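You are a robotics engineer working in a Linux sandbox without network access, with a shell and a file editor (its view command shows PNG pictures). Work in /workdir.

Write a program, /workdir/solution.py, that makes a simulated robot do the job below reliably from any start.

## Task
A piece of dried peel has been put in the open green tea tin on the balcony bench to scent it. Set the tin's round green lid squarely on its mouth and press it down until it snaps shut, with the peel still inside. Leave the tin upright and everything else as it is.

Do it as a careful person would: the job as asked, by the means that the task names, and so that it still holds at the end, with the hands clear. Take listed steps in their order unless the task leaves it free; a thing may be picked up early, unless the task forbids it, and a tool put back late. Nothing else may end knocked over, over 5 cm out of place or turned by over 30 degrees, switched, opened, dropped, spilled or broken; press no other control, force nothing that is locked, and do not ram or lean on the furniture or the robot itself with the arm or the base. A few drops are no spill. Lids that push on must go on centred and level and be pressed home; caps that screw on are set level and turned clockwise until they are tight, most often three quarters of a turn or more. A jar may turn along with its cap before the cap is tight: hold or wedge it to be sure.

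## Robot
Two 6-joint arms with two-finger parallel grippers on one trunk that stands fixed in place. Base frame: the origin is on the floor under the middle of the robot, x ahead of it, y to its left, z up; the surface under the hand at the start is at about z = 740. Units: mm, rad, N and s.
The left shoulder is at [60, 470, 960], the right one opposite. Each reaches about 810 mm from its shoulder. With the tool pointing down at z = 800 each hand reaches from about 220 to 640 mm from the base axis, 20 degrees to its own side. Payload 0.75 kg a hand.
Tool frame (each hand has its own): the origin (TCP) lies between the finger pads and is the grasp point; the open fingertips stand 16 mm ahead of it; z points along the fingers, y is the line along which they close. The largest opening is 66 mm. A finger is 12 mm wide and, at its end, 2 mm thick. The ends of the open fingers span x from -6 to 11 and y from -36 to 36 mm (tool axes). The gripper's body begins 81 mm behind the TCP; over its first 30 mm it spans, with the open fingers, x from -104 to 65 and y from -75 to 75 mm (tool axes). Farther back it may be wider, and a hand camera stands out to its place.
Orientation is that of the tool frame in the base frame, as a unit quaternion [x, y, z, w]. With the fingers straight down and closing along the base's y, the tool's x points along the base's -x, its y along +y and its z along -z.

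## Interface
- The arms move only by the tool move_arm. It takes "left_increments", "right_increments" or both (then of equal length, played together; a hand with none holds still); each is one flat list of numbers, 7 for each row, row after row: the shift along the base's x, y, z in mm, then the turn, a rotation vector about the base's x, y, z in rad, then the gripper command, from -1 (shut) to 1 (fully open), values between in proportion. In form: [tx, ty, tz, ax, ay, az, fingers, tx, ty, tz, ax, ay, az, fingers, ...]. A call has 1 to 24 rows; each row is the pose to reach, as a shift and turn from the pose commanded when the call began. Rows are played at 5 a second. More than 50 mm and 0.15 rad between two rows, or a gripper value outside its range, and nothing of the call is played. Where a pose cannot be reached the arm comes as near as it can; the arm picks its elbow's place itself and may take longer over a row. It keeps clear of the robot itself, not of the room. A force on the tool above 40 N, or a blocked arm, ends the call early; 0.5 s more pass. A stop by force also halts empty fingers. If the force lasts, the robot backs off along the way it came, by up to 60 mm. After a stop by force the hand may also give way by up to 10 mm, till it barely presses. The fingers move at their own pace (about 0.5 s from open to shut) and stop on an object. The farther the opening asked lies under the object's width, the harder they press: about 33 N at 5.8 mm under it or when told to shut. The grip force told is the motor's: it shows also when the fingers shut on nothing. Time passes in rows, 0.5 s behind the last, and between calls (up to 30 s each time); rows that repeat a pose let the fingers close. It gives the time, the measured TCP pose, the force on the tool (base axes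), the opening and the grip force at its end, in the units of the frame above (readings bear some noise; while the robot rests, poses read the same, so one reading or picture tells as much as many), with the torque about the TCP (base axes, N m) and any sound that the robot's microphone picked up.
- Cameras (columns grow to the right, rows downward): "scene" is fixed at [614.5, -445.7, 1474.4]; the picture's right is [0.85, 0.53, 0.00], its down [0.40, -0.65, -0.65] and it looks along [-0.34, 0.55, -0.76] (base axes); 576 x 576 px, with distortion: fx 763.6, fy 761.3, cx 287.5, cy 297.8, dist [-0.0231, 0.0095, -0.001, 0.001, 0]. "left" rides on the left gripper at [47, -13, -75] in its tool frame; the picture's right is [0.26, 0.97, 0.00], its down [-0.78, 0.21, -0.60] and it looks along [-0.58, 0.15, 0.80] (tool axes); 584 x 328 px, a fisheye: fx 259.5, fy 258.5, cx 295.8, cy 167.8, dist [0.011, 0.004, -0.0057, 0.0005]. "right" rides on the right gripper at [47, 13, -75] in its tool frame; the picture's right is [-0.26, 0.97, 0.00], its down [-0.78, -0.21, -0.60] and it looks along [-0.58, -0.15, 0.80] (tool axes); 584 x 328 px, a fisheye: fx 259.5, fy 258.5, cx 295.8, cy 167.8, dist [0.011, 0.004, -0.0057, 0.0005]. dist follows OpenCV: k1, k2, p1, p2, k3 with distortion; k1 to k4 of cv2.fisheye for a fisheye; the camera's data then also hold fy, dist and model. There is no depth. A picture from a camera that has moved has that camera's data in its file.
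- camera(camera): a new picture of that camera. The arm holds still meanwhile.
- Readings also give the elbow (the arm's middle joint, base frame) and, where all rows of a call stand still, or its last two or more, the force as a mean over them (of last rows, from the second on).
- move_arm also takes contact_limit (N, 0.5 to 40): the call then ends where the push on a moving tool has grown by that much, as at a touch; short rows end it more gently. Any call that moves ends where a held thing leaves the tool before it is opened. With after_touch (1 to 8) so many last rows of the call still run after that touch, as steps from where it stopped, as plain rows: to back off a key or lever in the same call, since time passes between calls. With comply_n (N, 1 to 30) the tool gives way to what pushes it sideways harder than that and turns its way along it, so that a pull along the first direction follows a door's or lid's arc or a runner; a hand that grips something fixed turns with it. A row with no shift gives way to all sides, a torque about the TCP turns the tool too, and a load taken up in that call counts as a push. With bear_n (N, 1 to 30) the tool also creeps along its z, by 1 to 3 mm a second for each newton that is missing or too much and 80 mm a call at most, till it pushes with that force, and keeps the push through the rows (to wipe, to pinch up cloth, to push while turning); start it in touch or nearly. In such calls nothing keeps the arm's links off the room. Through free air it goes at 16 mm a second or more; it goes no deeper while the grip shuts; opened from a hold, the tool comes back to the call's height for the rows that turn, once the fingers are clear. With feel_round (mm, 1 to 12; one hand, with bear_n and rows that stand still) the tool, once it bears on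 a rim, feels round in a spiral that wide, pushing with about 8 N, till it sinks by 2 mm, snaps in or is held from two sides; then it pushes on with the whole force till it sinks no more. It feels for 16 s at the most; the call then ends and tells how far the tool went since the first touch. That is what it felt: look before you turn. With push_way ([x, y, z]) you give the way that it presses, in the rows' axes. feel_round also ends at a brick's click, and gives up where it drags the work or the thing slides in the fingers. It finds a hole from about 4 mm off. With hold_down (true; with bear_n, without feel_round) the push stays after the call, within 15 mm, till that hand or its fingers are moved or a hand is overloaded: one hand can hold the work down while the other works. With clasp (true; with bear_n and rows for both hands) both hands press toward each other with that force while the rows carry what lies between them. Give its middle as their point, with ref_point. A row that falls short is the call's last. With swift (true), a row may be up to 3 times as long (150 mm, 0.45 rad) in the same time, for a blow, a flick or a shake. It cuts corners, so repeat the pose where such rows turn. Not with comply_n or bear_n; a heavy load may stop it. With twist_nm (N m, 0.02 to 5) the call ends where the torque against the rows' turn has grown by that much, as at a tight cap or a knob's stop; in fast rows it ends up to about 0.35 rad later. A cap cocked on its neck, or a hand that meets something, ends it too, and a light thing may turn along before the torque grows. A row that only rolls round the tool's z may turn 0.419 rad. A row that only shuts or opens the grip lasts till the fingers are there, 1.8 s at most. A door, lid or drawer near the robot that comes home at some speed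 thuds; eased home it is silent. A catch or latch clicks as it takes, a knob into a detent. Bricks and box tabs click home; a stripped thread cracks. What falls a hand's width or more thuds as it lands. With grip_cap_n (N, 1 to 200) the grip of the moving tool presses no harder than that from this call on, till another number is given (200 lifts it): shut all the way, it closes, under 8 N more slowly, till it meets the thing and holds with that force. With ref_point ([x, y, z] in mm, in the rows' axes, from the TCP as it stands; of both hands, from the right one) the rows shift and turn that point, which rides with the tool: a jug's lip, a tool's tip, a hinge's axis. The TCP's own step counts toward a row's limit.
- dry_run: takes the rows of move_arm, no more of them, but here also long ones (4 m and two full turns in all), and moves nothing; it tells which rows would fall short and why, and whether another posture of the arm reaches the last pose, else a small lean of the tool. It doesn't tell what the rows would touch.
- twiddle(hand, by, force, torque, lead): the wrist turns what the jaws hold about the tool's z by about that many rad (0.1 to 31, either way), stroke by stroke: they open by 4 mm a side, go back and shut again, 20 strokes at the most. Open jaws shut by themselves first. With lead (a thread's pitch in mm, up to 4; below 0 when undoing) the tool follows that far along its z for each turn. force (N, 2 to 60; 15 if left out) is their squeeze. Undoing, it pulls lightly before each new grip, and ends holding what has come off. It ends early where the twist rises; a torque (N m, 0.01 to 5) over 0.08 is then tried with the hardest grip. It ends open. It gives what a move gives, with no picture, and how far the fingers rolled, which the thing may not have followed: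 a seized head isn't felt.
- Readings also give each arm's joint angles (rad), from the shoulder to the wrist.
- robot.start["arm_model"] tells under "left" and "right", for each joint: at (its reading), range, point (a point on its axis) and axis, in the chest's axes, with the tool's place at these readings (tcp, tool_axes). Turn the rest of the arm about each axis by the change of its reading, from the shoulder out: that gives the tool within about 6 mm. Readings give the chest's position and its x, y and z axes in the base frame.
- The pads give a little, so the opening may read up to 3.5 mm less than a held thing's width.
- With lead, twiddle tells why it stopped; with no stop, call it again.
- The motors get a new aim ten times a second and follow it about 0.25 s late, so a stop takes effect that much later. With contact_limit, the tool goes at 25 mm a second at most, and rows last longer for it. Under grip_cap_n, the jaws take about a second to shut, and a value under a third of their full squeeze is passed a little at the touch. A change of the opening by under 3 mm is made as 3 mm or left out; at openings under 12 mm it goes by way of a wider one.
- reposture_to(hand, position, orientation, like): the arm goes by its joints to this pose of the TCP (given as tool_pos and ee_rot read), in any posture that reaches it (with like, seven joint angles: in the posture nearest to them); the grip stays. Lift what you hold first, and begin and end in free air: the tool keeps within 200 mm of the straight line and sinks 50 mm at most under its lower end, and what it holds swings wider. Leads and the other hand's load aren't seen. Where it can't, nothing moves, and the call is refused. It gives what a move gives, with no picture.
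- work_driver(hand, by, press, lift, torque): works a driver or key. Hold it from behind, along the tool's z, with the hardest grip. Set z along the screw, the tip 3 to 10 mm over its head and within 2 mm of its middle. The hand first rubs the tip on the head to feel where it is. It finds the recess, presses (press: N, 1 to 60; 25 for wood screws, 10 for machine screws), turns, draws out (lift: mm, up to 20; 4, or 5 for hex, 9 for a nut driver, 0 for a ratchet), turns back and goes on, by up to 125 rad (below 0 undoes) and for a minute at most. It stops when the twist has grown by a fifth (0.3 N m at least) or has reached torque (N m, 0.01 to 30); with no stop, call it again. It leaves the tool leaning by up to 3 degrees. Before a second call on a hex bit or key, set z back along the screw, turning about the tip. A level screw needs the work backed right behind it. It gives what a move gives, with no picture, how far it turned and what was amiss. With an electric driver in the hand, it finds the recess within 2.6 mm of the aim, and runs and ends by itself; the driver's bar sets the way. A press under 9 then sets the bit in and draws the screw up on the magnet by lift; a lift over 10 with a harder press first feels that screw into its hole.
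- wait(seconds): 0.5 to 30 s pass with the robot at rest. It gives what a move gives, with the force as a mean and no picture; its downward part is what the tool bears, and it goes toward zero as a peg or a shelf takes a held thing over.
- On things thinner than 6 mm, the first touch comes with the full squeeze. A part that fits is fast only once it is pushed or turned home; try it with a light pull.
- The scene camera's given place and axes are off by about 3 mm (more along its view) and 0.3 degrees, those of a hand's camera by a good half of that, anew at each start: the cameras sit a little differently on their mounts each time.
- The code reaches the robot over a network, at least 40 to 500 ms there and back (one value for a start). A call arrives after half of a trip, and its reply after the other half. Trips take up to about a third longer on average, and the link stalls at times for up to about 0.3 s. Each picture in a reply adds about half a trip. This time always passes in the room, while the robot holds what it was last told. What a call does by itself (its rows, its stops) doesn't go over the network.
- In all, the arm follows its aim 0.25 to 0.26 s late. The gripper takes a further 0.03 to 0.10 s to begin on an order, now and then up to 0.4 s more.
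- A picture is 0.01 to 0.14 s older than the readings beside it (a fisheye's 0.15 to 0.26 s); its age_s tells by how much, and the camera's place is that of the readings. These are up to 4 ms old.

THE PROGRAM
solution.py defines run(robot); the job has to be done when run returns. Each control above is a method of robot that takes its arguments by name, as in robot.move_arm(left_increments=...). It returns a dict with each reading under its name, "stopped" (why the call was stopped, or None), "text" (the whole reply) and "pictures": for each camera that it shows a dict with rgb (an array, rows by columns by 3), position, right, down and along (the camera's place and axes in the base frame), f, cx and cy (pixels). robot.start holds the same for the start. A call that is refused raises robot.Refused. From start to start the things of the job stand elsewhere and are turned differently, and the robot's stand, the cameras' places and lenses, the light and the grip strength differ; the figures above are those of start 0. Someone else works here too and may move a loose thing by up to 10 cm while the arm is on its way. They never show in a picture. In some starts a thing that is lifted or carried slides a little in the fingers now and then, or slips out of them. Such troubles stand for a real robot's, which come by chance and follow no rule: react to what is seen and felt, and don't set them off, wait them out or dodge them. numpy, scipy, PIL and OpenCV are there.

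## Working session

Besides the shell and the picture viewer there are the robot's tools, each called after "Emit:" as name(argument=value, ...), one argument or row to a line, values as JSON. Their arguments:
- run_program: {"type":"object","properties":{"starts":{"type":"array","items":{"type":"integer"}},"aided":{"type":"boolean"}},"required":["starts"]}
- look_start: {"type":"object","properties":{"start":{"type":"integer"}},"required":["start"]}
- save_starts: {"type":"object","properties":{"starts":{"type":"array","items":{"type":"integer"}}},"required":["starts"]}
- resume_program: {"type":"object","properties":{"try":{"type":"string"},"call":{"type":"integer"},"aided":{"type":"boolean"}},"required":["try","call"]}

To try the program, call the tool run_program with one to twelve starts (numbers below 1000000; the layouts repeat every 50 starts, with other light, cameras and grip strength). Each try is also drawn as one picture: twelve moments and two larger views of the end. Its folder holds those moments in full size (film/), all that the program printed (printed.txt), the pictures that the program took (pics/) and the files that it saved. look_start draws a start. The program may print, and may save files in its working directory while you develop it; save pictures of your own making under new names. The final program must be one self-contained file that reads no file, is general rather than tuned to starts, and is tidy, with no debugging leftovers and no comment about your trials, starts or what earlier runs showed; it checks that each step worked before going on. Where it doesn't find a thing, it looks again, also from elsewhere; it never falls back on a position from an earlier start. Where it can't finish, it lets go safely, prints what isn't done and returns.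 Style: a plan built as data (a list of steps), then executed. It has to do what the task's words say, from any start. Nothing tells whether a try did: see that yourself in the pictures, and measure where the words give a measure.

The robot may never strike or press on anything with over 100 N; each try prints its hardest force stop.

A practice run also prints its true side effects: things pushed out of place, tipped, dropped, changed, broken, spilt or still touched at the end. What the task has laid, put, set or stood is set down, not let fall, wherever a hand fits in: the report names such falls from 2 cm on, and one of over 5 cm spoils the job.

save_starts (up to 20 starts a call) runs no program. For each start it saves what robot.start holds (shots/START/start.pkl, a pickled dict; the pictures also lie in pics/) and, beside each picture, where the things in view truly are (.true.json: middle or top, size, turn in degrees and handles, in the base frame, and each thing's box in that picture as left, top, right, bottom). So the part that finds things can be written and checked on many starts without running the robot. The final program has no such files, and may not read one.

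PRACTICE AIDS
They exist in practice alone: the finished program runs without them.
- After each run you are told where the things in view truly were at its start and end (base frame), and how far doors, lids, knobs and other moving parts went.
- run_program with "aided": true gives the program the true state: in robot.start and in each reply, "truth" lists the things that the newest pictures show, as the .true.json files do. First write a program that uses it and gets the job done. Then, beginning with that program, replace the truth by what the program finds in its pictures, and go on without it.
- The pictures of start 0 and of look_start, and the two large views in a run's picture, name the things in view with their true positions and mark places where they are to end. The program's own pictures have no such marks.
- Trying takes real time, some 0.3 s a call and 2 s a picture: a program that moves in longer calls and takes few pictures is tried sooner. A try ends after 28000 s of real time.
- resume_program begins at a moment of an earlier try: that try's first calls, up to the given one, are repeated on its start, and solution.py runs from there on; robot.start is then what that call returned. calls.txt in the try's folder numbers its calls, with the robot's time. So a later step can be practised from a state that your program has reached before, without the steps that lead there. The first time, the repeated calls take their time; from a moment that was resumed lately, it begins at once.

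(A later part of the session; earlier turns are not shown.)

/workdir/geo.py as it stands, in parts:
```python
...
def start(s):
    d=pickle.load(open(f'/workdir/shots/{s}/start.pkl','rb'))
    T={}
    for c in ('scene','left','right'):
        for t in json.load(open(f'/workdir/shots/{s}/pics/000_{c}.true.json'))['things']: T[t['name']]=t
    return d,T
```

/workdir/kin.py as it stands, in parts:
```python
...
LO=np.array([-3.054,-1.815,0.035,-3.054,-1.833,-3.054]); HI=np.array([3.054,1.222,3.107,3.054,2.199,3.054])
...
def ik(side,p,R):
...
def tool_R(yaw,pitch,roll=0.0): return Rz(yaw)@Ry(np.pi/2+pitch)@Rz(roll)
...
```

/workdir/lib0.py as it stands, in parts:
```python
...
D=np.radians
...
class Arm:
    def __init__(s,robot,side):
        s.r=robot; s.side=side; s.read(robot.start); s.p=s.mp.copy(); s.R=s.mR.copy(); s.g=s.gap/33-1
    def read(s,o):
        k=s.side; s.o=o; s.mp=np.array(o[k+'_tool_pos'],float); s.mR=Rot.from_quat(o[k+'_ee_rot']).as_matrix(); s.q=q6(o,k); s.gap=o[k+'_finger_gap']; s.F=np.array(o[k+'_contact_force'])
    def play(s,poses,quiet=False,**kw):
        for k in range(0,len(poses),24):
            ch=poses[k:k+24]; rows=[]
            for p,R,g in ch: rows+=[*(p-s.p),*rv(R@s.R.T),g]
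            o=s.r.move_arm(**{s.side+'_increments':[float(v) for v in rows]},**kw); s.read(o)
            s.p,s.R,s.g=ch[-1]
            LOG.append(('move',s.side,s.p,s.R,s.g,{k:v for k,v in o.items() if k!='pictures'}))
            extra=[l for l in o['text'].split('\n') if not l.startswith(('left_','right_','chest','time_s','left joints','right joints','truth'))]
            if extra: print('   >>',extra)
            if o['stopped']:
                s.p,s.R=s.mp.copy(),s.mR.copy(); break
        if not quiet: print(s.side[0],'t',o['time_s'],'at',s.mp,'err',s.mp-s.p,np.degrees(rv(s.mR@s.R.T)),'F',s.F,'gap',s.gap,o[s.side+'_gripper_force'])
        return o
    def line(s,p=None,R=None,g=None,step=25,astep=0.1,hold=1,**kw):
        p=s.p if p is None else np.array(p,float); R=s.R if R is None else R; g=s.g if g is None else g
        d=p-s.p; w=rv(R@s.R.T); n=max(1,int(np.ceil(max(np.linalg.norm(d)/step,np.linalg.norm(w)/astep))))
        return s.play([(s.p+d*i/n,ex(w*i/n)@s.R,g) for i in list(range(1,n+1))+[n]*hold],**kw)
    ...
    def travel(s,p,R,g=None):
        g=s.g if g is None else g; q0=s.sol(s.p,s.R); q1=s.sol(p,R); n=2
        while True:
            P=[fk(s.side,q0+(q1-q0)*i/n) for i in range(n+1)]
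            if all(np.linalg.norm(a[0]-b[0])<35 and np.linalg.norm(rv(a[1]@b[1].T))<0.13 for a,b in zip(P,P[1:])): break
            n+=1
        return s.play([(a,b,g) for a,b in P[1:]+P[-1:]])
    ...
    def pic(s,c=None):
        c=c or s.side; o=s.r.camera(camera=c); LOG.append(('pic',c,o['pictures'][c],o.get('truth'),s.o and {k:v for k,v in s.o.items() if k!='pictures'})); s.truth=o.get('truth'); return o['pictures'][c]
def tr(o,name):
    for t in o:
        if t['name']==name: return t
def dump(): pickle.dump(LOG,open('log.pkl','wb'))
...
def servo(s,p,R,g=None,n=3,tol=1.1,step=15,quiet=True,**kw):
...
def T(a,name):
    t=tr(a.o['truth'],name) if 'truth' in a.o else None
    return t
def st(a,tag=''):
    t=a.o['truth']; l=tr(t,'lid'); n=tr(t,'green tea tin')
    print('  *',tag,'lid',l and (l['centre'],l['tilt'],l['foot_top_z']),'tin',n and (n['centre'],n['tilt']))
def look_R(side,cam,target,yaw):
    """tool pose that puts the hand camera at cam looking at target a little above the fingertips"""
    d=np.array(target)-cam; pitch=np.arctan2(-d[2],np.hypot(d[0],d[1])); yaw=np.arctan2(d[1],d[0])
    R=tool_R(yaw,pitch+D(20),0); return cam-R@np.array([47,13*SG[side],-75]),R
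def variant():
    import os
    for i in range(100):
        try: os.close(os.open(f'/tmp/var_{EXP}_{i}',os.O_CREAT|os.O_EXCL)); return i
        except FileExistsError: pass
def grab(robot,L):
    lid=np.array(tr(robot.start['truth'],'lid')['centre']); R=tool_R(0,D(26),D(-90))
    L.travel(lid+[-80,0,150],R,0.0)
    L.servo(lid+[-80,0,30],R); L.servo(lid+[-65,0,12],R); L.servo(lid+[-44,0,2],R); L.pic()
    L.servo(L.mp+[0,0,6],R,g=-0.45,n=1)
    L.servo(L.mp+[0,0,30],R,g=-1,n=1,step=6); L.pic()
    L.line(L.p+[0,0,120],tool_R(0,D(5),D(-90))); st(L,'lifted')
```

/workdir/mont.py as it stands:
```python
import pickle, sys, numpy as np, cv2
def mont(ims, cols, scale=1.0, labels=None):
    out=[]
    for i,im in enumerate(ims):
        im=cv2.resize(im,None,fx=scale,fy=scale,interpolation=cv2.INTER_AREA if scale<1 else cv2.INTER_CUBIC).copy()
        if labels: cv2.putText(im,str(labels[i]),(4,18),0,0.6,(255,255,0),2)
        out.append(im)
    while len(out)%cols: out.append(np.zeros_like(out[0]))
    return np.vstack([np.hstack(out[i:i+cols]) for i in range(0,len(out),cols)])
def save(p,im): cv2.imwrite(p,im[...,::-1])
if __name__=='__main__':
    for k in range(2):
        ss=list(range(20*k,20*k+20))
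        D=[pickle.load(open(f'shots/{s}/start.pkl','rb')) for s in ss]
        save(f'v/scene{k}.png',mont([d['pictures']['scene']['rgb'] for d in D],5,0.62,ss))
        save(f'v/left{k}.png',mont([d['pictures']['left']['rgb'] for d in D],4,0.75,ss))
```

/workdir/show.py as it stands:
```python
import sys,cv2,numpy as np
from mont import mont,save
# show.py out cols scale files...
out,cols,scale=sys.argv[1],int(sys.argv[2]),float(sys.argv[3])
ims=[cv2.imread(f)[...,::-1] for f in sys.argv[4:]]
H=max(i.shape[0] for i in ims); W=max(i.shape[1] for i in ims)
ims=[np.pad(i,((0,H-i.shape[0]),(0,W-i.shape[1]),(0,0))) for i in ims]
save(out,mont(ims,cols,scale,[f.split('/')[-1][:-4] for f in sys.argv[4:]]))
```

View /workdir/v/a.png

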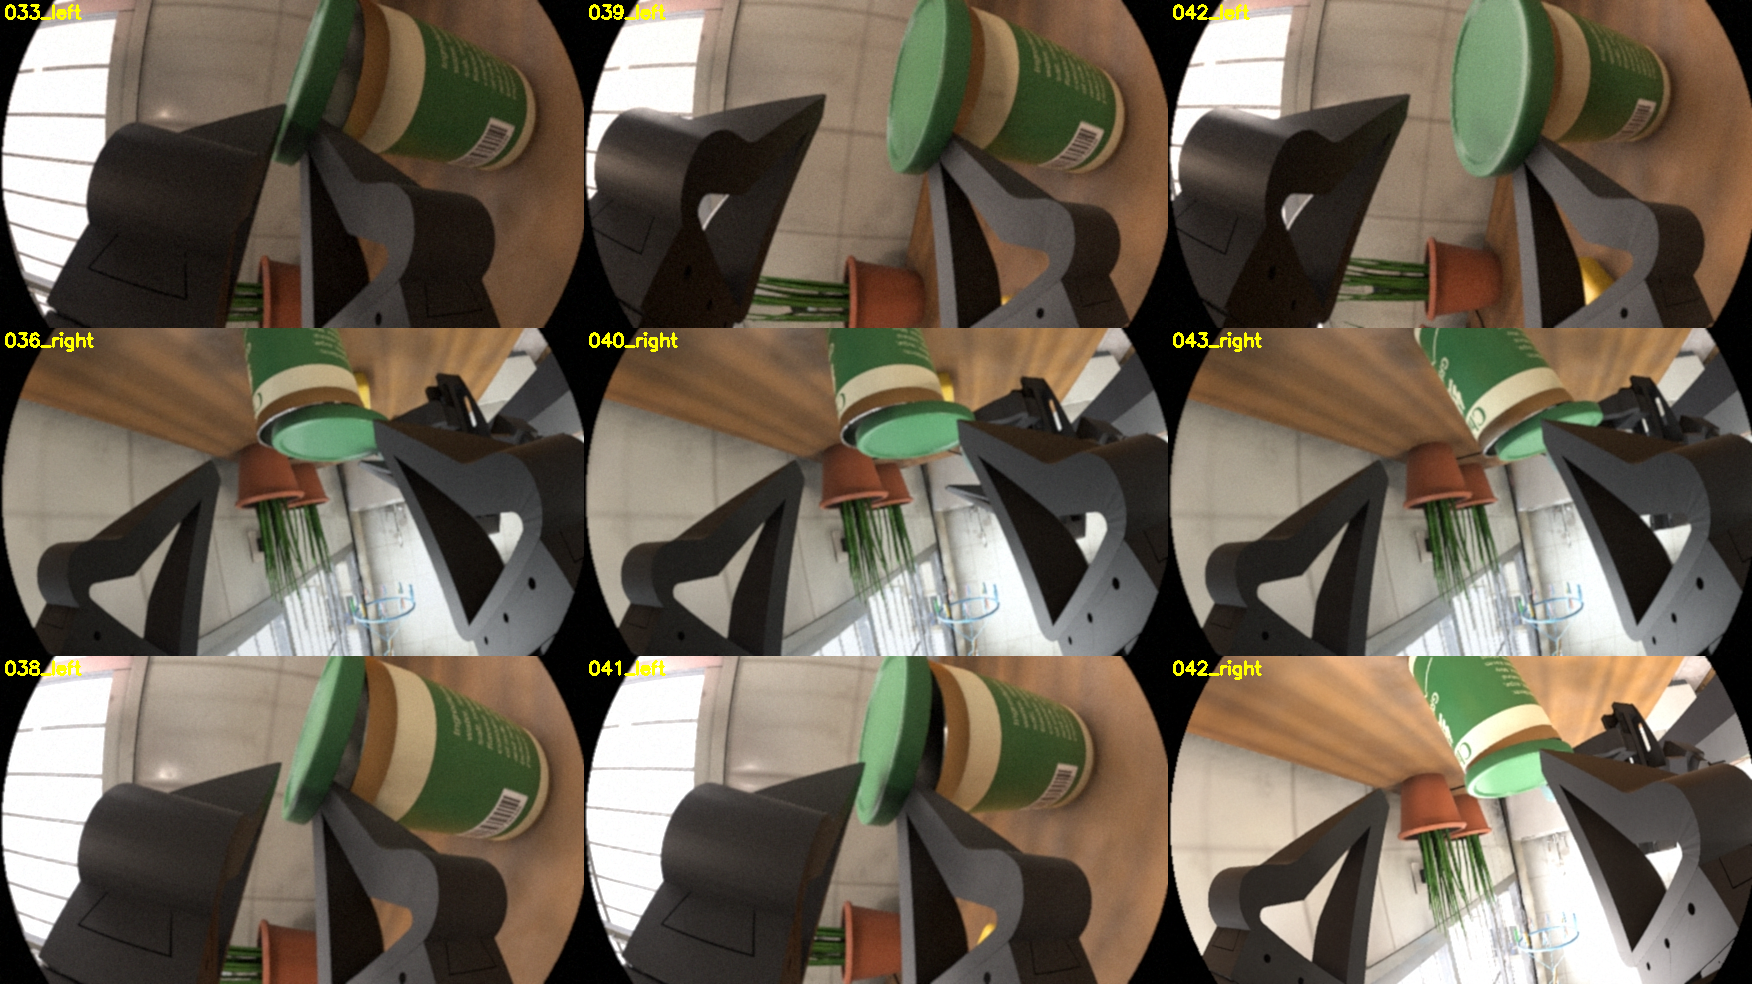

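```bash
cd /workdir; sed -i 's/s.g=s.gap\/33-1/s.g=min(1,s.gap\/33-1)/' lib0.py; sed -i "s/        if not quiet: print(s.side\[0\],'t'/        if False: print(s.side[0],'t'/" lib0.py
cat > e2.py <<'E'
EXP='a2'
def run(robot):
    v=variant(); print('variant',v)
    tin=np.array(tr(robot.start['truth'],'green tea tin')['centre']);lid=np.array(tr(robot.start['truth'],'lid')['centre'])
    L=Arm(robot,'left'); Rr=Arm(robot,'right')
    if v==2:
        R=tool_R(0,D(70),0)
        L.travel(lid+[-60,0,150],R,1.0); L.servo(lid+[-60,0,30],R); L.servo(lid+[-60,0,6],R); L.pic(); st(L)
        for x in (-48,-42,-38,-34,-30):
            L.servo(lid+[x,0,6],R,n=1); st(L,x)
        L.pic()
        L.line(g=-1,hold=8,grip_cap_n=10); st(L,'shut'); print(L.gap); L.pic()
        L.servo(L.mp+[0,0,30],R,n=1); st(L,'up'); print(L.gap); L.pic(); L.pic('scene')
        return dump()
    grab(robot,L)
    pitch=[28,42][v]
    yaw=D(-25); f=np.array([np.cos(yaw),np.sin(yaw),0]); R=tool_R(yaw,D(8),D(-90))
    top=np.array([tin[0],tin[1],867.])
    p,Rv=look_R('right',top+[-10,-170,60],top+[-40,0,0],0); Rr.travel(p+[0,0,40],Rv); Rr.line(p)
    L.line(top-47*f+[0,0,90],R); L.pic(); st(L)
    for h,fw in ((35,4),(20,4),(13,4),(10,2)):
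        c=np.array(T(L,'lid')['centre']); L.servo(L.mp+top+fw*f+[0,0,h]-c,R); st(L,h)
    L.pic(); Rr.pic()
    c=np.array(T(L,'lid')['centre']); a=D(T(L,'lid')['tilt'])
    edge=c-43*(np.cos(a)*f-[0,0,np.sin(a)])-5*(np.sin(a)*f+[0,0,np.cos(a)]); e=L.mR.T@(edge-L.mp); print('edge in tool',e)
    for k in (0,1,2,3,4):
        R=tool_R(yaw,D(8+(pitch-8)*k/4),D(-90)); gap=15+k*3.5
        L.servo(edge-R@[0,gap/2+0.8,e[2]],R,g=gap/33-1,n=1); st(L,'turn')
    L.pic(); Rr.pic()
    for k in range(5): L.servo(L.mp-4*f,R,n=1); st(L,'back'); Rr.pic()
    L.servo(L.mp-25*f,R,n=1); st(L,'away')
    L.pic(); Rr.pic()
    dump()
E
cat kin.py lib0.py e2.py > solution.py
```

```text
(no output)
```

Emit:
run_program(
  starts=[7,57,107],
  aided=true,
)

```text
start 7: the program crashed; ended at 58 s after 37 calls; force stops 0; side effects: tea caddy/cap is still touched; picture: runs/008_start7/film.png
truly, at the start (base frame, mm): green tea tin middle [530.0, -112.0, 803.0], turned 90.0 degrees; lid middle [510.0, 80.0, 777.0], turned 90.0 degrees; laundry soap middle [510.0, 80.0, 756.0], turned 90.0 degrees; iron heat dial middle [430.0, 395.0, 819.0], turned to 0.0 degrees (shut 0.0, open 270.0); dried peel middle [530.0, -112.0, 749.0], turned 90.0 degrees; clothes peg middle [350.0, -392.0, 745.0], turned 120.0 degrees; iron middle [430.0, 380.0, 816.0], turned 90.0 degrees
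truly, at the end (base frame, mm): green tea tin middle [529.0, -111.0, 803.0], turned 90.0 degrees; lid middle [532.0, -114.0, 878.0], turned 68.0 degrees; laundry soap middle [507.0, 80.0, 756.0], turned 88.0 degrees; clothes peg middle [604.0, -352.0, 749.0], turned 89.0 degrees; clothes peg middle [629.0, -357.0, 749.0], turned 90.0 degrees; clothes peg middle [655.0, -359.0, 749.0], turned 91.0 degrees; clothes peg middle [680.0, -353.0, 749.0], turned 90.0 degrees; clothes peg middle [629.0, -425.0, 749.0], turned 92.0 degrees; peg basket middle [650.0, -422.0, 765.0], turned 90.0 degrees; clothes peg middle [655.0, -431.0, 749.0], turned 88.0 degrees; clothes peg middle [681.0, -425.0, 749.0], turned 92.0 degrees; clothes peg middle [680.0, -495.0, 749.0], turned 89.0 degrees; spring onion pot middle [730.0, 220.0, 919.0], turned 90.0 degrees; clothes peg middle [706.0, -498.0, 749.0], turned 90.0 degrees
truly, parts that move: iron heat dial turns from 0 (shut) to 270 (open) degrees: 0 at the start, 0 to 0 on the way, 0 at the end
variant 0
  * lifted lid ([515.0, 82.0, 913.0], 24, [884.0, 941.0]) tin ([530.0, -112.0, 803.0], 0)
  *  lid ([527.0, -100.0, 940.0], 24, [912.0, 968.0]) tin ([530.0, -112.0, 803.0], 0)
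  * 35 lid ([534.0, -115.0, 903.0], 23, [876.0, 929.0]) tin ([530.0, -112.0, 803.0], 0)
  * 20 lid ([534.0, -113.0, 887.0], 23, [861.0, 913.0]) tin ([530.0, -112.0, 803.0], 0)
  * 13 lid ([535.0, -114.0, 880.0], 22, [854.0, 906.0]) tin ([530.0, -112.0, 803.0], 0)
  * 10 lid ([531.0, -113.0, 878.0], 18, [855.0, 900.0]) tin ([529.0, -111.0, 803.0], 0)
edge in tool [-5.78  2.17  0.11]
  * turn lid ([532.0, -113.0, 876.0], 16, [855.0, 897.0]) tin ([529.0, -111.0, 803.0], 0)
  * turn lid ([532.0, -113.0, 877.0], 18, [855.0, 899.0]) tin ([529.0, -111.0, 803.0], 0)
  * turn lid ([532.0, -113.0, 878.0], 19, [856.0, 900.0]) tin ([529.0, -111.0, 803.0], 0)
  * turn lid ([532.0, -113.0, 878.0], 19, [856.0, 899.0]) tin ([529.0, -111.0, 803.0], 0)
Traceback (most recent call last):
  File "solution.py", line 139, in run
    L.servo(edge-R@[0,gap/2+0.8,e[2]],R,g=gap/33-1,n=1); st(L,'turn')
    ~~~~~~~^^^^^^^^^^^^^^^^^^^^^^^^^^^^^^^^^^^^^^^^^^^^
  File "solution.py", line 83, in servo
    o=s.play(P,quiet=True,**kw)
  File "solution.py", line 40, in play
    o=s.r.move_arm(**{s.side+'_increments':[float(v) for v in rows]},**kw); s.read(o)
Refused: row 2 steps farther than a row can; nothing moved

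start 57: the program crashed; ended at 55 s after 33 calls; force stops 0; side effects: tea caddy/cap is still touched; picture: runs/008_start57/film.png
truly, at the start (base frame, mm): green tea tin middle [530.0, -112.0, 803.0], turned 90.0 degrees; lid middle [510.0, 80.0, 777.0], turned 90.0 degrees; laundry soap middle [510.0, 80.0, 756.0], turned 90.0 degrees; iron heat dial middle [430.0, 395.0, 819.0], turned to 0.0 degrees (shut 0.0, open 270.0); iron middle [430.0, 380.0, 816.0], turned 90.0 degrees; clothes peg middle [350.0, -392.0, 745.0], turned 120.0 degrees; mill water cup middle [460.0, -520.0, 783.0], turned 90.0 degrees; soaked bean cup middle [350.0, -540.0, 783.0], turned 90.0 degrees; clothes peg middle [604.0, -352.0, 749.0], turned 89.0 degrees; spring onion pot middle [730.0, 220.0, 919.0], turned 90.0 degrees; clothes peg middle [629.0, -357.0, 749.0], turned 90.0 degrees
truly, at the end (base frame, mm): green tea tin middle [528.0, -111.0, 803.0], turned 88.0 degrees; lid middle [529.0, -113.0, 875.0], turned 63.0 degrees; laundry soap middle [504.0, 81.0, 756.0], turned 88.0 degrees; clothes peg middle [629.0, -357.0, 749.0], turned 90.0 degrees; clothes peg middle [655.0, -359.0, 749.0], turned 91.0 degrees; clothes peg middle [680.0, -353.0, 749.0], turned 90.0 degrees; clothes peg middle [629.0, -425.0, 749.0], turned 92.0 degrees; peg basket middle [650.0, -422.0, 765.0], turned 90.0 degrees; clothes peg middle [655.0, -431.0, 749.0], turned 88.0 degrees; clothes peg middle [681.0, -425.0, 749.0], turned 92.0 degrees; clothes peg middle [680.0, -495.0, 749.0], turned 89.0 degrees; spring onion pot middle [730.0, 220.0, 919.0], turned 90.0 degrees; clothes peg middle [706.0, -498.0, 749.0], turned 90.0 degrees
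truly, parts that move: iron heat dial turns from 0 (shut) to 270 (open) degrees: 0 at the start, 0 to 0 on the way, 0 at the end
variant 1
  * lifted lid ([516.0, 82.0, 920.0], 12, [903.0, 937.0]) tin ([530.0, -112.0, 803.0], 0)
  *  lid ([530.0, -103.0, 947.0], 13, [929.0, 965.0]) tin ([530.0, -112.0, 803.0], 0)
  * 35 lid ([533.0, -114.0, 902.0], 13, [884.0, 920.0]) tin ([530.0, -112.0, 803.0], 0)
  * 20 lid ([534.0, -114.0, 888.0], 13, [870.0, 906.0]) tin ([530.0, -112.0, 803.0], 0)
  * 13 lid ([534.0, -113.0, 879.0], 13, [862.0, 897.0]) tin ([530.0, -112.0, 803.0], 0)
  * 10 lid ([531.0, -113.0, 875.0], 13, [857.0, 893.0]) tin ([530.0, -112.0, 803.0], 0)
edge in tool [-4.75  2.96  1.86]
  * turn lid ([531.0, -113.0, 874.0], 12, [857.0, 891.0]) tin ([530.0, -112.0, 803.0], 0)
  * turn lid ([529.0, -112.0, 875.0], 13, [858.0, 891.0]) tin ([528.0, -111.0, 804.0], 0)
  * turn lid ([529.0, -113.0, 875.0], 14, [858.0, 891.0]) tin ([528.0, -111.0, 803.0], 0)
Traceback (most recent call last):
  File "solution.py", line 139, in run
    L.servo(edge-R@[0,gap/2+0.8,e[2]],R,g=gap/33-1,n=1); st(L,'turn')
    ~~~~~~~^^^^^^^^^^^^^^^^^^^^^^^^^^^^^^^^^^^^^^^^^^^^
  File "solution.py", line 83, in servo
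    o=s.play(P,quiet=True,**kw)
  File "solution.py", line 40, in play
    o=s.r.move_arm(**{s.side+'_increments':[float(v) for v in rows]},**kw); s.read(o)
Refused: row 2 steps farther than a row can; nothing moved

start 107: the program ran to its end; ended at 25 s after 19 calls; force stops 0; side effects: none; picture: runs/008_start107/film.png
truly, at the start (base frame, mm): green tea tin middle [530.0, -112.0, 803.0], turned 90.0 degrees; lid middle [510.0, 80.0, 777.0], turned 90.0 degrees; laundry soap middle [510.0, 80.0, 756.0], turned 90.0 degrees; iron heat dial middle [430.0, 395.0, 819.0], turned to 0.0 degrees (shut 0.0, open 270.0); rice bowl middle [330.0, -670.0, 768.0], turned -90.0 degrees; iron middle [430.0, 380.0, 816.0], turned 90.0 degrees; soaked bean cup middle [350.0, -540.0, 783.0], turned 90.0 degrees; stone bean mill runner stone middle [550.0, -992.0, 941.0], turned to 0.0 degrees (shut 0.0, open 360.0); spring onion pot middle [730.0, 220.0, 919.0], turned 90.0 degrees; mill water cup middle [460.0, -520.0, 783.0], turned 90.0 degrees; stone bean mill middle [522.0, -1000.0, 906.0], turned -90.0 degrees; iron cord middle [659.0, 391.0, 772.0]
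truly, at the end (base frame, mm): green tea tin middle [530.0, -112.0, 803.0], turned 90.0 degrees; lid middle [533.0, 84.0, 777.0], turned 86.0 degrees; laundry soap middle [517.0, 80.0, 756.0], turned 86.0 degrees; spring onion pot middle [730.0, 220.0, 919.0], turned 90.0 degrees; iron middle [430.0, 380.0, 816.0], turned 90.0 degrees; rice bowl middle [330.0, -670.0, 768.0], turned -90.0 degrees; iron cord middle [659.0, 391.0, 772.0]; soaked bean cup middle [350.0, -540.0, 783.0], turned 90.0 degrees; stone bean mill runner stone middle [550.0, -992.0, 941.0], turned to 0.0 degrees (shut 0.0, open 360.0); mill water cup middle [460.0, -520.0, 783.0], turned 90.0 degrees; stone bean mill middle [522.0, -1000.0, 906.0], turned -90.0 degrees; spring onion pot middle [730.0, 460.0, 920.0], turned 90.0 degrees
truly, parts that move: iron heat dial turns from 0 (shut) to 270 (open) degrees: 0 at the start, 0 to 0 on the way, 0 at the end; stone bean mill runner stone turns from 0 (shut) to 360 (open) degrees: 0 at the start, 0 to 0 on the way, 0 at the end
variant 2
  *  lid ([510.0, 80.0, 777.0], 0, [772.0, 781.0]) tin ([530.0, -112.0, 803.0], 0)
  * -48 lid ([510.0, 80.0, 777.0], 0, [772.0, 781.0]) tin ([530.0, -112.0, 803.0], 0)
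  * -42 lid ([510.0, 80.0, 777.0], 0, [772.0, 781.0]) tin ([530.0, -112.0, 803.0], 0)
  * -38 lid ([512.0, 81.0, 777.0], 0, [772.0, 782.0]) tin ([530.0, -112.0, 803.0], 0)
  * -34 lid ([515.0, 81.0, 777.0], 0, [772.0, 782.0]) tin ([530.0, -112.0, 803.0], 0)
  * -30 lid ([519.0, 81.0, 777.0], 0, [772.0, 781.0]) tin ([530.0, -112.0, 803.0], 0)
  * shut lid ([533.0, 84.0, 777.0], 0, [772.0, 781.0]) tin ([530.0, -112.0, 803.0], 0)
0.0
  * up lid ([533.0, 84.0, 777.0], 0, [772.0, 781.0]) tin ([530.0, -112.0, 803.0], 0)
0.0
```

```bash
cd /workdir; python3 - <<'E'
s=open('lib0.py').read()
s=s.replace("    L.travel(lid+[-80,0,150],R,0.0)\n","    L.repo(lid+[-80,0,170],R); L.line(g=0)\n")
s+='''
def repo(s,p,R):
    q=min([q for q in ik(s.side,p,R) if (q>LO).all() and (q<HI).all()],key=lambda q:abs(q[5]))
    o=s.r.reposture_to(hand=s.side,position=[float(v) for v in p],orientation=[float(v) for v in Rot.from_matrix(R).as_quat()],like=[float(v) for v in np.insert(q,2,0)])
    s.read(o); s.p,s.R=np.array(p,float),R; print('repo',o['time_s'],np.degrees(q),np.degrees(s.q),s.mp-p,[l for l in o['text'].split('\\n') if not l.startswith(('left_','right_','chest','time_s','left joints','right joints','truth'))])
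Arm.repo=repo
'''
open('lib0.py','w').write(s)
s=open('e2.py').read()
s=s.replace("a2","a3").replace("if v==2:","if v==9:").replace("[28,42][v]","[28,42][v%2]").replace("st(L,'turn')","st(L,'turn'); print(np.degrees(L.q))")
open('e2.py','w').write(s)
E
cat kin.py lib0.py e2.py > solution.py
```

```text
(no output)
```

Emit:
run_program(
  starts=[7,57],
  aided=true,
)

```text
start 7: the program ran to its end; ended at 65 s after 52 calls; force stops 0; side effects: tea caddy/cap is still touched; picture: runs/009_start7/film.png
truly, at the start (base frame, mm): green tea tin middle [530.0, -112.0, 803.0], turned 90.0 degrees; lid middle [510.0, 80.0, 777.0], turned 90.0 degrees; laundry soap middle [510.0, 80.0, 756.0], turned 90.0 degrees; iron heat dial middle [430.0, 395.0, 819.0], turned to 0.0 degrees (shut 0.0, open 270.0); dried peel middle [530.0, -112.0, 749.0], turned 90.0 degrees; clothes peg middle [350.0, -392.0, 745.0], turned 120.0 degrees; iron middle [430.0, 380.0, 816.0], turned 90.0 degrees
truly, at the end (base frame, mm): green tea tin middle [514.0, -97.0, 811.0], turned 93.0 degrees; lid middle [499.0, -91.0, 889.0], turned 75.0 degrees; laundry soap middle [504.0, 82.0, 756.0], turned 85.0 degrees; clothes peg middle [604.0, -352.0, 749.0], turned 89.0 degrees; clothes peg middle [629.0, -357.0, 749.0], turned 90.0 degrees; clothes peg middle [655.0, -359.0, 749.0], turned 91.0 degrees; clothes peg middle [680.0, -353.0, 749.0], turned 90.0 degrees; clothes peg middle [604.0, -423.0, 749.0], turned 91.0 degrees; clothes peg middle [629.0, -425.0, 749.0], turned 92.0 degrees; peg basket middle [650.0, -422.0, 765.0], turned 90.0 degrees; clothes peg middle [655.0, -431.0, 749.0], turned 88.0 degrees; clothes peg middle [681.0, -425.0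, 749.0], turned 92.0 degrees; clothes peg middle [629.0, -496.0, 749.0], turned 91.0 degrees; clothes peg middle [654.0, -501.0, 749.0], turned 90.0 degrees; clothes peg middle [680.0, -495.0, 749.0], turned 89.0 degrees; spring onion pot middle [730.0, 220.0, 919.0], turned 90.0 degrees
truly, parts that move: iron heat dial turns from 0 (shut) to 270 (open) degrees: 0 at the start, 0 to 0 on the way, 0 at the end
variant 0
repo 3.6 [ 64.    26.06  98.1   99.94 -55.1   24.92] [ 63.88  26.53  97.8   99.98 -54.77  25.32] [ 0.7 -0.7 -2.4] []
  * lifted lid ([514.0, 81.0, 902.0], 28, [871.0, 932.0]) tin ([530.0, -112.0, 803.0], 0)
  *  lid ([525.0, -106.0, 922.0], 29, [893.0, 952.0]) tin ([530.0, -112.0, 803.0], 0)
  * 35 lid ([534.0, -114.0, 902.0], 27, [874.0, 930.0]) tin ([531.0, -112.0, 803.0], 0)
  * 20 lid ([533.0, -114.0, 889.0], 26, [862.0, 917.0]) tin ([531.0, -112.0, 803.0], 0)
  * 13 lid ([535.0, -114.0, 879.0], 22, [855.0, 904.0]) tin ([531.0, -111.0, 803.0], 0)
  * 10 lid ([532.0, -113.0, 879.0], 20, [856.0, 902.0]) tin ([530.0, -110.0, 804.0], 0)
edge in tool [-3.43  7.09  3.41]
  * turn lid ([532.0, -111.0, 875.0], 14, [857.0, 892.0]) tin ([530.0, -110.0, 803.0], 0)
[ 62.62  57.12  63.48  66.12 -41.88  36.61]
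  * turn lid ([533.0, -113.0, 876.0], 16, [857.0, 895.0]) tin ([530.0, -110.0, 803.0], 0)
[ 61.88  55.29  62.28  75.29 -37.41  27.79]
  * turn lid ([533.0, -114.0, 877.0], 19, [856.0, 898.0]) tin ([530.0, -110.0, 803.0], 0)
[ 61.71  54.32  60.28  86.   -34.78  17.7 ]
  * turn lid ([533.0, -115.0, 879.0], 21, [856.0, 901.0]) tin ([530.0, -110.0, 803.0], 0)
[ 61.02  53.57  57.58  99.69 -33.     3.9 ]
  * turn lid ([534.0, -115.0, 885.0], 27, [857.0, 912.0]) tin ([530.0, -110.0, 803.0], 0)
[ 60.62  53.69  52.71 114.42 -34.38 -10.2 ]
  * back lid ([532.0, -112.0, 883.0], 23, [858.0, 907.0]) tin ([530.0, -109.0, 803.0], 0)
  * back lid ([529.0, -110.0, 882.0], 19, [860.0, 903.0]) tin ([529.0, -108.0, 804.0], 1)
  * back lid ([527.0, -107.0, 883.0], 19, [861.0, 905.0]) tin ([527.0, -106.0, 805.0], 2)
  * back lid ([524.0, -106.0, 883.0], 17, [863.0, 904.0]) tin ([526.0, -105.0, 805.0], 3)
  * back lid ([521.0, -103.0, 884.0], 16, [865.0, 904.0]) tin ([525.0, -103.0, 806.0], 5)
  * away lid ([499.0, -91.0, 889.0], 10, [875.0, 904.0]) tin ([514.0, -97.0, 811.0], 15)

start 57: the program ran to its end; ended at 67 s after 51 calls; force stops 0; side effects: none; picture: runs/009_start57/film.png
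truly, at the start (base frame, mm): green tea tin middle [530.0, -112.0, 803.0], turned 90.0 degrees; lid middle [510.0, 80.0, 777.0], turned 90.0 degrees; laundry soap middle [510.0, 80.0, 756.0], turned 90.0 degrees; iron heat dial middle [430.0, 395.0, 819.0], turned to 0.0 degrees (shut 0.0, open 270.0); iron middle [430.0, 380.0, 816.0], turned 90.0 degrees; clothes peg middle [350.0, -392.0, 745.0], turned 120.0 degrees; mill water cup middle [460.0, -520.0, 783.0], turned 90.0 degrees; soaked bean cup middle [350.0, -540.0, 783.0], turned 90.0 degrees; clothes peg middle [604.0, -352.0, 749.0], turned 89.0 degrees; spring onion pot middle [730.0, 220.0, 919.0], turned 90.0 degrees; clothes peg middle [629.0, -357.0, 749.0], turned 90.0 degrees
truly, at the end (base frame, mm): green tea tin middle [530.0, -112.0, 803.0], turned 90.0 degrees; lid middle [538.0, -119.0, 870.0], turned 69.0 degrees; laundry soap middle [499.0, 82.0, 756.0], turned 87.0 degrees; clothes peg middle [604.0, -352.0, 749.0], turned 89.0 degrees; clothes peg middle [629.0, -357.0, 749.0], turned 90.0 degrees; clothes peg middle [655.0, -359.0, 749.0], turned 91.0 degrees; clothes peg middle [680.0, -353.0, 749.0], turned 90.0 degrees; clothes peg middle [604.0, -423.0, 749.0], turned 91.0 degrees; clothes peg middle [629.0, -425.0, 749.0], turned 92.0 degrees; peg basket middle [650.0, -422.0, 765.0], turned 90.0 degrees; clothes peg middle [655.0, -431.0, 749.0], turned 88.0 degrees; clothes peg middle [681.0, -425.0, 749.0], turned 92.0 degrees; clothes peg middle [706.0, -498.0, 749.0], turned 90.0 degrees; spring onion pot middle [730.0, 220.0, 919.0], turned 90.0 degrees
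truly, parts that move: iron heat dial turns from 0 (shut) to 270 (open) degrees: 0 at the start, 0 to 0 on the way, 0 at the end
variant 1
repo 3.5 [ 64.    26.06  98.1   99.94 -55.1   24.92] [ 63.83  26.3   98.09  99.92 -54.49  25.1 ] [ 0.8  0.2 -2.9] []
  * lifted lid ([513.0, 86.0, 907.0], 23, [881.0, 932.0]) tin ([530.0, -112.0, 803.0], 0)
  *  lid ([526.0, -101.0, 927.0], 24, [902.0, 952.0]) tin ([530.0, -112.0, 803.0], 0)
  * 35 lid ([535.0, -113.0, 906.0], 22, [882.0, 930.0]) tin ([530.0, -112.0, 803.0], 0)
  * 20 lid ([534.0, -113.0, 887.0], 23, [863.0, 911.0]) tin ([530.0, -112.0, 803.0], 0)
  * 13 lid ([533.0, -114.0, 880.0], 22, [856.0, 903.0]) tin ([530.0, -112.0, 803.0], 0)
  * 10 lid ([533.0, -113.0, 878.0], 20, [856.0, 901.0]) tin ([530.0, -112.0, 803.0], 0)
edge in tool [-5.5   7.22  0.92]
  * turn lid ([534.0, -113.0, 873.0], 11, [859.0, 886.0]) tin ([530.0, -112.0, 803.0], 0)
[ 61.99  57.98  62.28  65.6  -40.91  36.61]
  * turn lid ([534.0, -115.0, 874.0], 14, [857.0, 891.0]) tin ([530.0, -112.0, 803.0], 0)
[ 61.48  55.41  60.5   82.91 -35.12  20.68]
  * turn lid ([535.0, -117.0, 877.0], 19, [856.0, 898.0]) tin ([530.0, -112.0, 803.0], 0)
[ 60.79  54.77  55.12 105.31 -33.58  -1.38]
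  * turn lid ([535.0, -118.0, 883.0], 29, [854.0, 912.0]) tin ([530.0, -112.0, 803.0], 0)
[ 59.82  55.69  46.12 128.97 -37.82 -24.92]
  * turn lid ([538.0, -120.0, 878.0], 23, [853.0, 903.0]) tin ([530.0, -112.0, 803.0], 0)
[ 58.5   62.62  29.39 148.11 -49.62 -44.18]
  * back lid ([538.0, -119.0, 872.0], 13, [856.0, 889.0]) tin ([530.0, -112.0, 803.0], 0)
  * back lid ([538.0, -119.0, 872.0], 12, [856.0, 887.0]) tin ([530.0, -112.0, 803.0], 0)
  * back lid ([538.0, -119.0, 870.0], 9, [857.0, 884.0]) tin ([530.0, -112.0, 803.0], 0)
  * back lid ([538.0, -119.0, 870.0], 9, [857.0, 884.0]) tin ([530.0, -112.0, 803.0], 0)
  * back lid ([538.0, -119.0, 870.0], 9, [857.0, 884.0]) tin ([530.0, -112.0, 803.0], 0)
  * away lid ([538.0, -119.0, 870.0], 9, [857.0, 884.0]) tin ([530.0, -112.0, 803.0], 0)
```

```bash
cd /workdir; P=runs/009_start7/pics; Q=runs/009_start57/pics; python3 show.py v/a.png 3 1 $(ls $P/*_left.png | tail -3) $(ls $P/*_right.png | sed -n '2,3p;8p') $(ls $Q/*_left.png | tail -3) $(ls $Q/*_right.png | sed -n '2,3p;9p')
```

```text
(no output)
```

View /workdir/v/a.png

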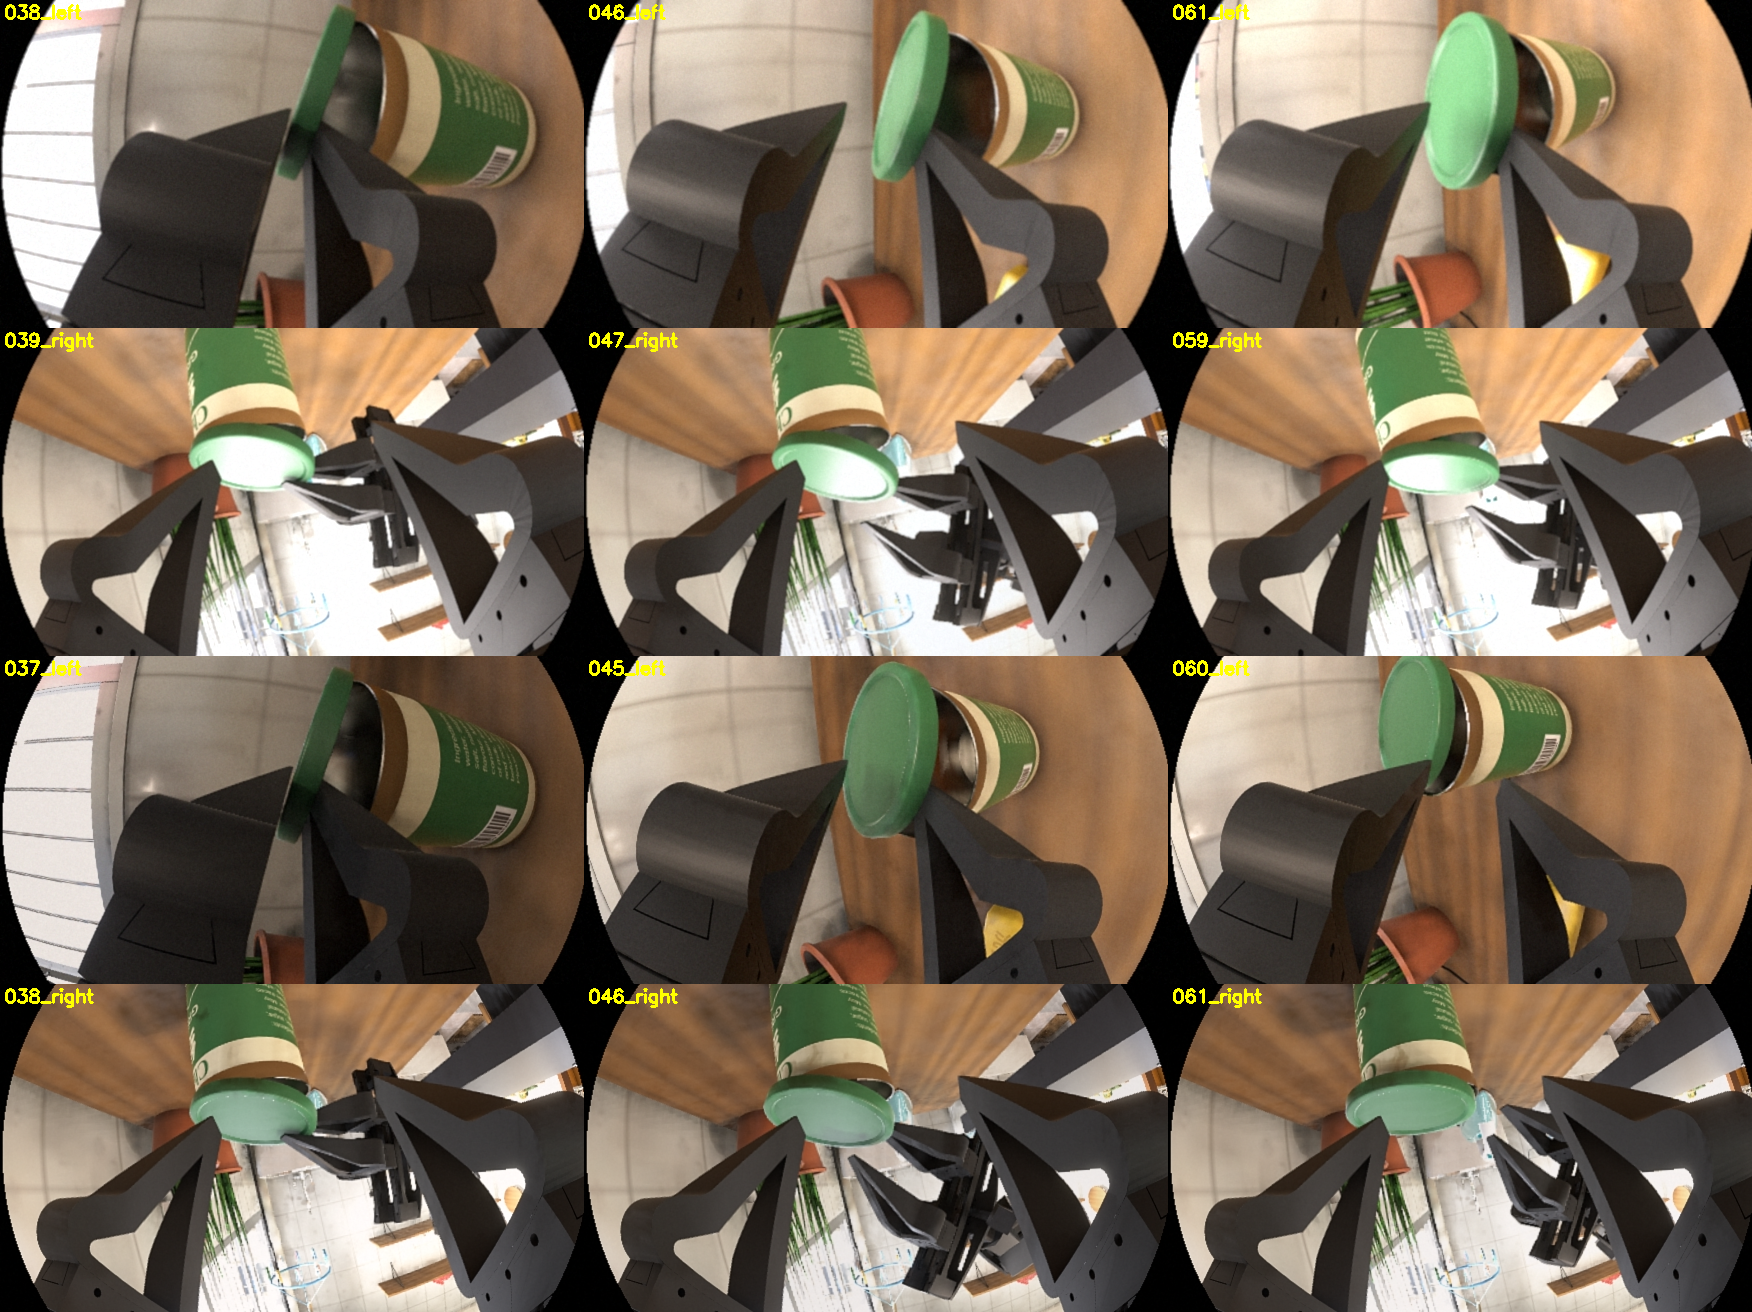

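```bash
cd /workdir
cat > e2.py <<'E'
EXP='a4'
def run(robot):
    v=variant(); print('variant',v)
    tin=np.array(tr(robot.start['truth'],'green tea tin')['centre']);lid=np.array(tr(robot.start['truth'],'lid')['centre'])
    L=Arm(robot,'left'); Rr=Arm(robot,'right')
    grab(robot,L)
    yaw=D(-25); f=np.array([np.cos(yaw),np.sin(yaw),0]); R=tool_R(yaw,D(0),D(-90))
    top=np.array([tin[0],tin[1],867.])
    p,Rv=look_R('right',top+[-10,-170,60],top+[-40,0,0],0); Rr.travel(p+[0,0,40],Rv); Rr.line(p)
    L.line(top-47*f+[0,0,90],R); L.pic(); st(L)
    for h,fw in ((35,-12),(22,-12),(15,-12)):
        c=np.array(T(L,'lid')['centre']); L.servo(L.mp+top+fw*f+[0,0,h]-c,R); st(L,h)
    L.pic(); Rr.pic()
    L.servo(L.mp,R,g=-0.5,n=1); st(L,'open')
    L.servo(L.mp,R,g=0.3,n=1); st(L,'open')
    L.servo(L.mp,R,g=1,n=1); st(L,'open'); L.pic(); Rr.pic()
    L.servo(L.mp-35*f,R,n=2); st(L,'away'); L.pic()
    c=np.array(T(L,'lid')['centre']); print('off',c-top)
    L.servo(L.mp,R,g=-0.8,n=1)
    p=c-(43+16+8)*f+[0,0,-2]; L.servo(p,R); L.pic(); st(L,'before push')
    for k in range(14):
        p=p+2*f; L.servo(p,R,n=1); st(L,f'push {L.mp-p}')
        if k%3==2: Rr.pic()
        t=T(L,'green tea tin')
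        if t['tilt']>=3: break
    L.pic(); L.servo(L.mp-25*f,R,n=1); st(L,'away')
    L.pic(); Rr.pic()
    dump()
E
cat kin.py lib0.py e2.py > solution.py
```

```text
(no output)
```

Emit:
run_program(
  starts=[7],
  aided=true,
)

```text
start 7: the program ran to its end; ended at 76 s after 61 calls; force stops 0; side effects: none; picture: runs/010_start7/film.png
truly, at the start (base frame, mm): green tea tin middle [530.0, -112.0, 803.0], turned 90.0 degrees; lid middle [510.0, 80.0, 777.0], turned 90.0 degrees; laundry soap middle [510.0, 80.0, 756.0], turned 90.0 degrees; iron heat dial middle [430.0, 395.0, 819.0], turned to 0.0 degrees (shut 0.0, open 270.0); dried peel middle [530.0, -112.0, 749.0], turned 90.0 degrees; clothes peg middle [350.0, -392.0, 745.0], turned 120.0 degrees; iron middle [430.0, 380.0, 816.0], turned 90.0 degrees
truly, at the end (base frame, mm): green tea tin middle [531.0, -113.0, 803.0], turned 90.0 degrees; lid middle [525.0, -100.0, 870.0], turned 58.0 degrees; dried peel middle [532.0, -114.0, 749.0], turned 89.0 degrees; laundry soap middle [502.0, 80.0, 756.0], turned 86.0 degrees; peg basket middle [650.0, -422.0, 765.0], turned 90.0 degrees; clothes peg middle [655.0, -431.0, 749.0], turned 88.0 degrees; clothes peg middle [681.0, -425.0, 749.0], turned 92.0 degrees; clothes peg middle [654.0, -501.0, 749.0], turned 90.0 degrees; clothes peg middle [680.0, -495.0, 749.0], turned 89.0 degrees; clothes peg middle [706.0, -498.0, 749.0], turned 90.0 degrees; spring onion pot middle [730.0, 220.0, 919.0], turned 90.0 degrees
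truly, parts that move: iron heat dial turns from 0 (shut) to 270 (open) degrees: 0 at the start, 0 to 0 on the way, 0 at the end
 949.0]) tin ([530.0, -112.0, 803.0], 0)
  * 35 lid ([520.0, -106.0, 904.0], 7, [892.0, 916.0]) tin ([530.0, -112.0, 803.0], 0)
  * 22 lid ([519.0, -108.0, 890.0], 7, [877.0, 902.0]) tin ([530.0, -112.0, 803.0], 0)
  * 15 lid ([519.0, -107.0, 882.0], 7, [869.0, 894.0]) tin ([530.0, -112.0, 803.0], 0)
  * open lid ([519.0, -107.0, 876.0], 9, [864.0, 888.0]) tin ([530.0, -112.0, 803.0], 0)
  * open lid ([519.0, -107.0, 873.0], 2, [866.0, 879.0]) tin ([531.0, -113.0, 803.0], 0)
  * open lid ([520.0, -108.0, 873.0], 2, [866.0, 879.0]) tin ([532.0, -114.0, 803.0], 0)
  * away lid ([494.0, -92.0, 872.0], 1, [867.0, 877.0]) tin ([532.0, -114.0, 803.0], 0)
off [-36.  20.   5.]
  * before push lid ([494.0, -82.0, 871.0], 9, [858.0, 883.0]) tin ([531.0, -113.0, 803.0], 0)
  * push [-1.19  1.33 -4.  ] lid ([494.0, -81.0, 870.0], 13, [854.0, 886.0]) tin ([531.0, -113.0, 803.0], 0)
  * push [ 0.7   1.78 -1.7 ] lid ([498.0, -81.0, 873.0], 14, [856.0, 889.0]) tin ([531.0, -113.0, 803.0], 0)
  * push [ 0.38  0.72 -1.6 ] lid ([499.0, -83.0, 872.0], 13, [857.0, 888.0]) tin ([531.0, -113.0, 803.0], 0)
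  * push [-0.53 -0.73  1.8 ] lid ([500.0, -85.0, 876.0], 14, [860.0, 892.0]) tin ([531.0, -113.0, 803.0], 0)
  * push [0.66 0.41 0.  ] lid ([503.0, -85.0, 874.0], 14, [859.0, 890.0]) tin ([531.0, -113.0, 803.0], 0)
  * push [-0.05 -0.34  1.3 ] lid ([504.0, -87.0, 876.0], 14, [860.0, 892.0]) tin ([531.0, -113.0, 803.0], 0)
  * push [-0.27 -0.2  -0.6 ] lid ([506.0, -88.0, 874.0], 14, [858.0, 889.0]) tin ([531.0, -113.0, 803.0], 0)
  * push [ 0.22  0.65 -0.7 ] lid ([508.0, -87.0, 874.0], 14, [858.0, 889.0]) tin ([531.0, -113.0, 803.0], 0)
  * push [-0.79 -0.61  0.4 ] lid ([509.0, -90.0, 875.0], 14, [859.0, 891.0]) tin ([531.0, -113.0, 803.0], 0)
  * push [0.6  0.24 0.1 ] lid ([512.0, -90.0, 874.0], 14, [859.0, 890.0]) tin ([531.0, -113.0, 803.0], 0)
   >> ['stopped in row 3 (left hand): the held thing left the tool; the commanded pose is now the measured one']
  * push [-0.32 -0.32  0.3 ] lid ([525.0, -100.0, 870.0], 10, [855.0, 885.0]) tin ([531.0, -113.0, 803.0], 0)
  * push [-1.63  0.63  0.2 ] lid ([525.0, -100.0, 870.0], 10, [855.0, 885.0]) tin ([531.0, -113.0, 803.0], 0)
  * push [-0.04 -0.63  5.3 ] lid ([525.0, -100.0, 870.0], 10, [855.0, 885.0]) tin ([531.0, -113.0, 803.0], 0)
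  * push [ 0.55 -0.08  2.4 ] lid ([525.0, -100.0, 870.0], 10, [855.0, 885.0]) tin ([531.0, -113.0, 803.0], 0)
  * away lid ([525.0, -100.0, 870.0], 10, [855.0, 885.0]) tin ([531.0, -113.0, 803.0], 0)
```

```bash
cd /workdir; cat > t4.py <<'E'
from geo import *; from mont import *
log=pickle.load(open('runs/010_start7/log.pkl','rb'))
P=[e for e in log if e[0]=='pic' and e[1]=='left']
print([e[4]['left_finger_gap'] for e in P])
ims=[]
for i in (2,5,0):
    im=(255*(P[i][2]['rgb']/255)**0.6).astype(np.uint8)[70:328]
    im=cv2.resize(im,None,fx=2.5,fy=2.5,interpolation=cv2.INTER_CUBIC)
    for u in range(0,584,50): cv2.line(im,(int(u*2.5+1),0),(int(u*2.5+1),10),(255,0,0)); cv2.putText(im,str(u),(int(u*2.5),22),0,0.4,(255,0,0))
    ims.append(im)
save('v/a.png',np.vstack(ims[1:]))
E
python3 t4.py
```

```text
[33.3, 8.2, 7.5, 7.5, 64.6, 66.0, 8.8, 5.8, 5.8]
```

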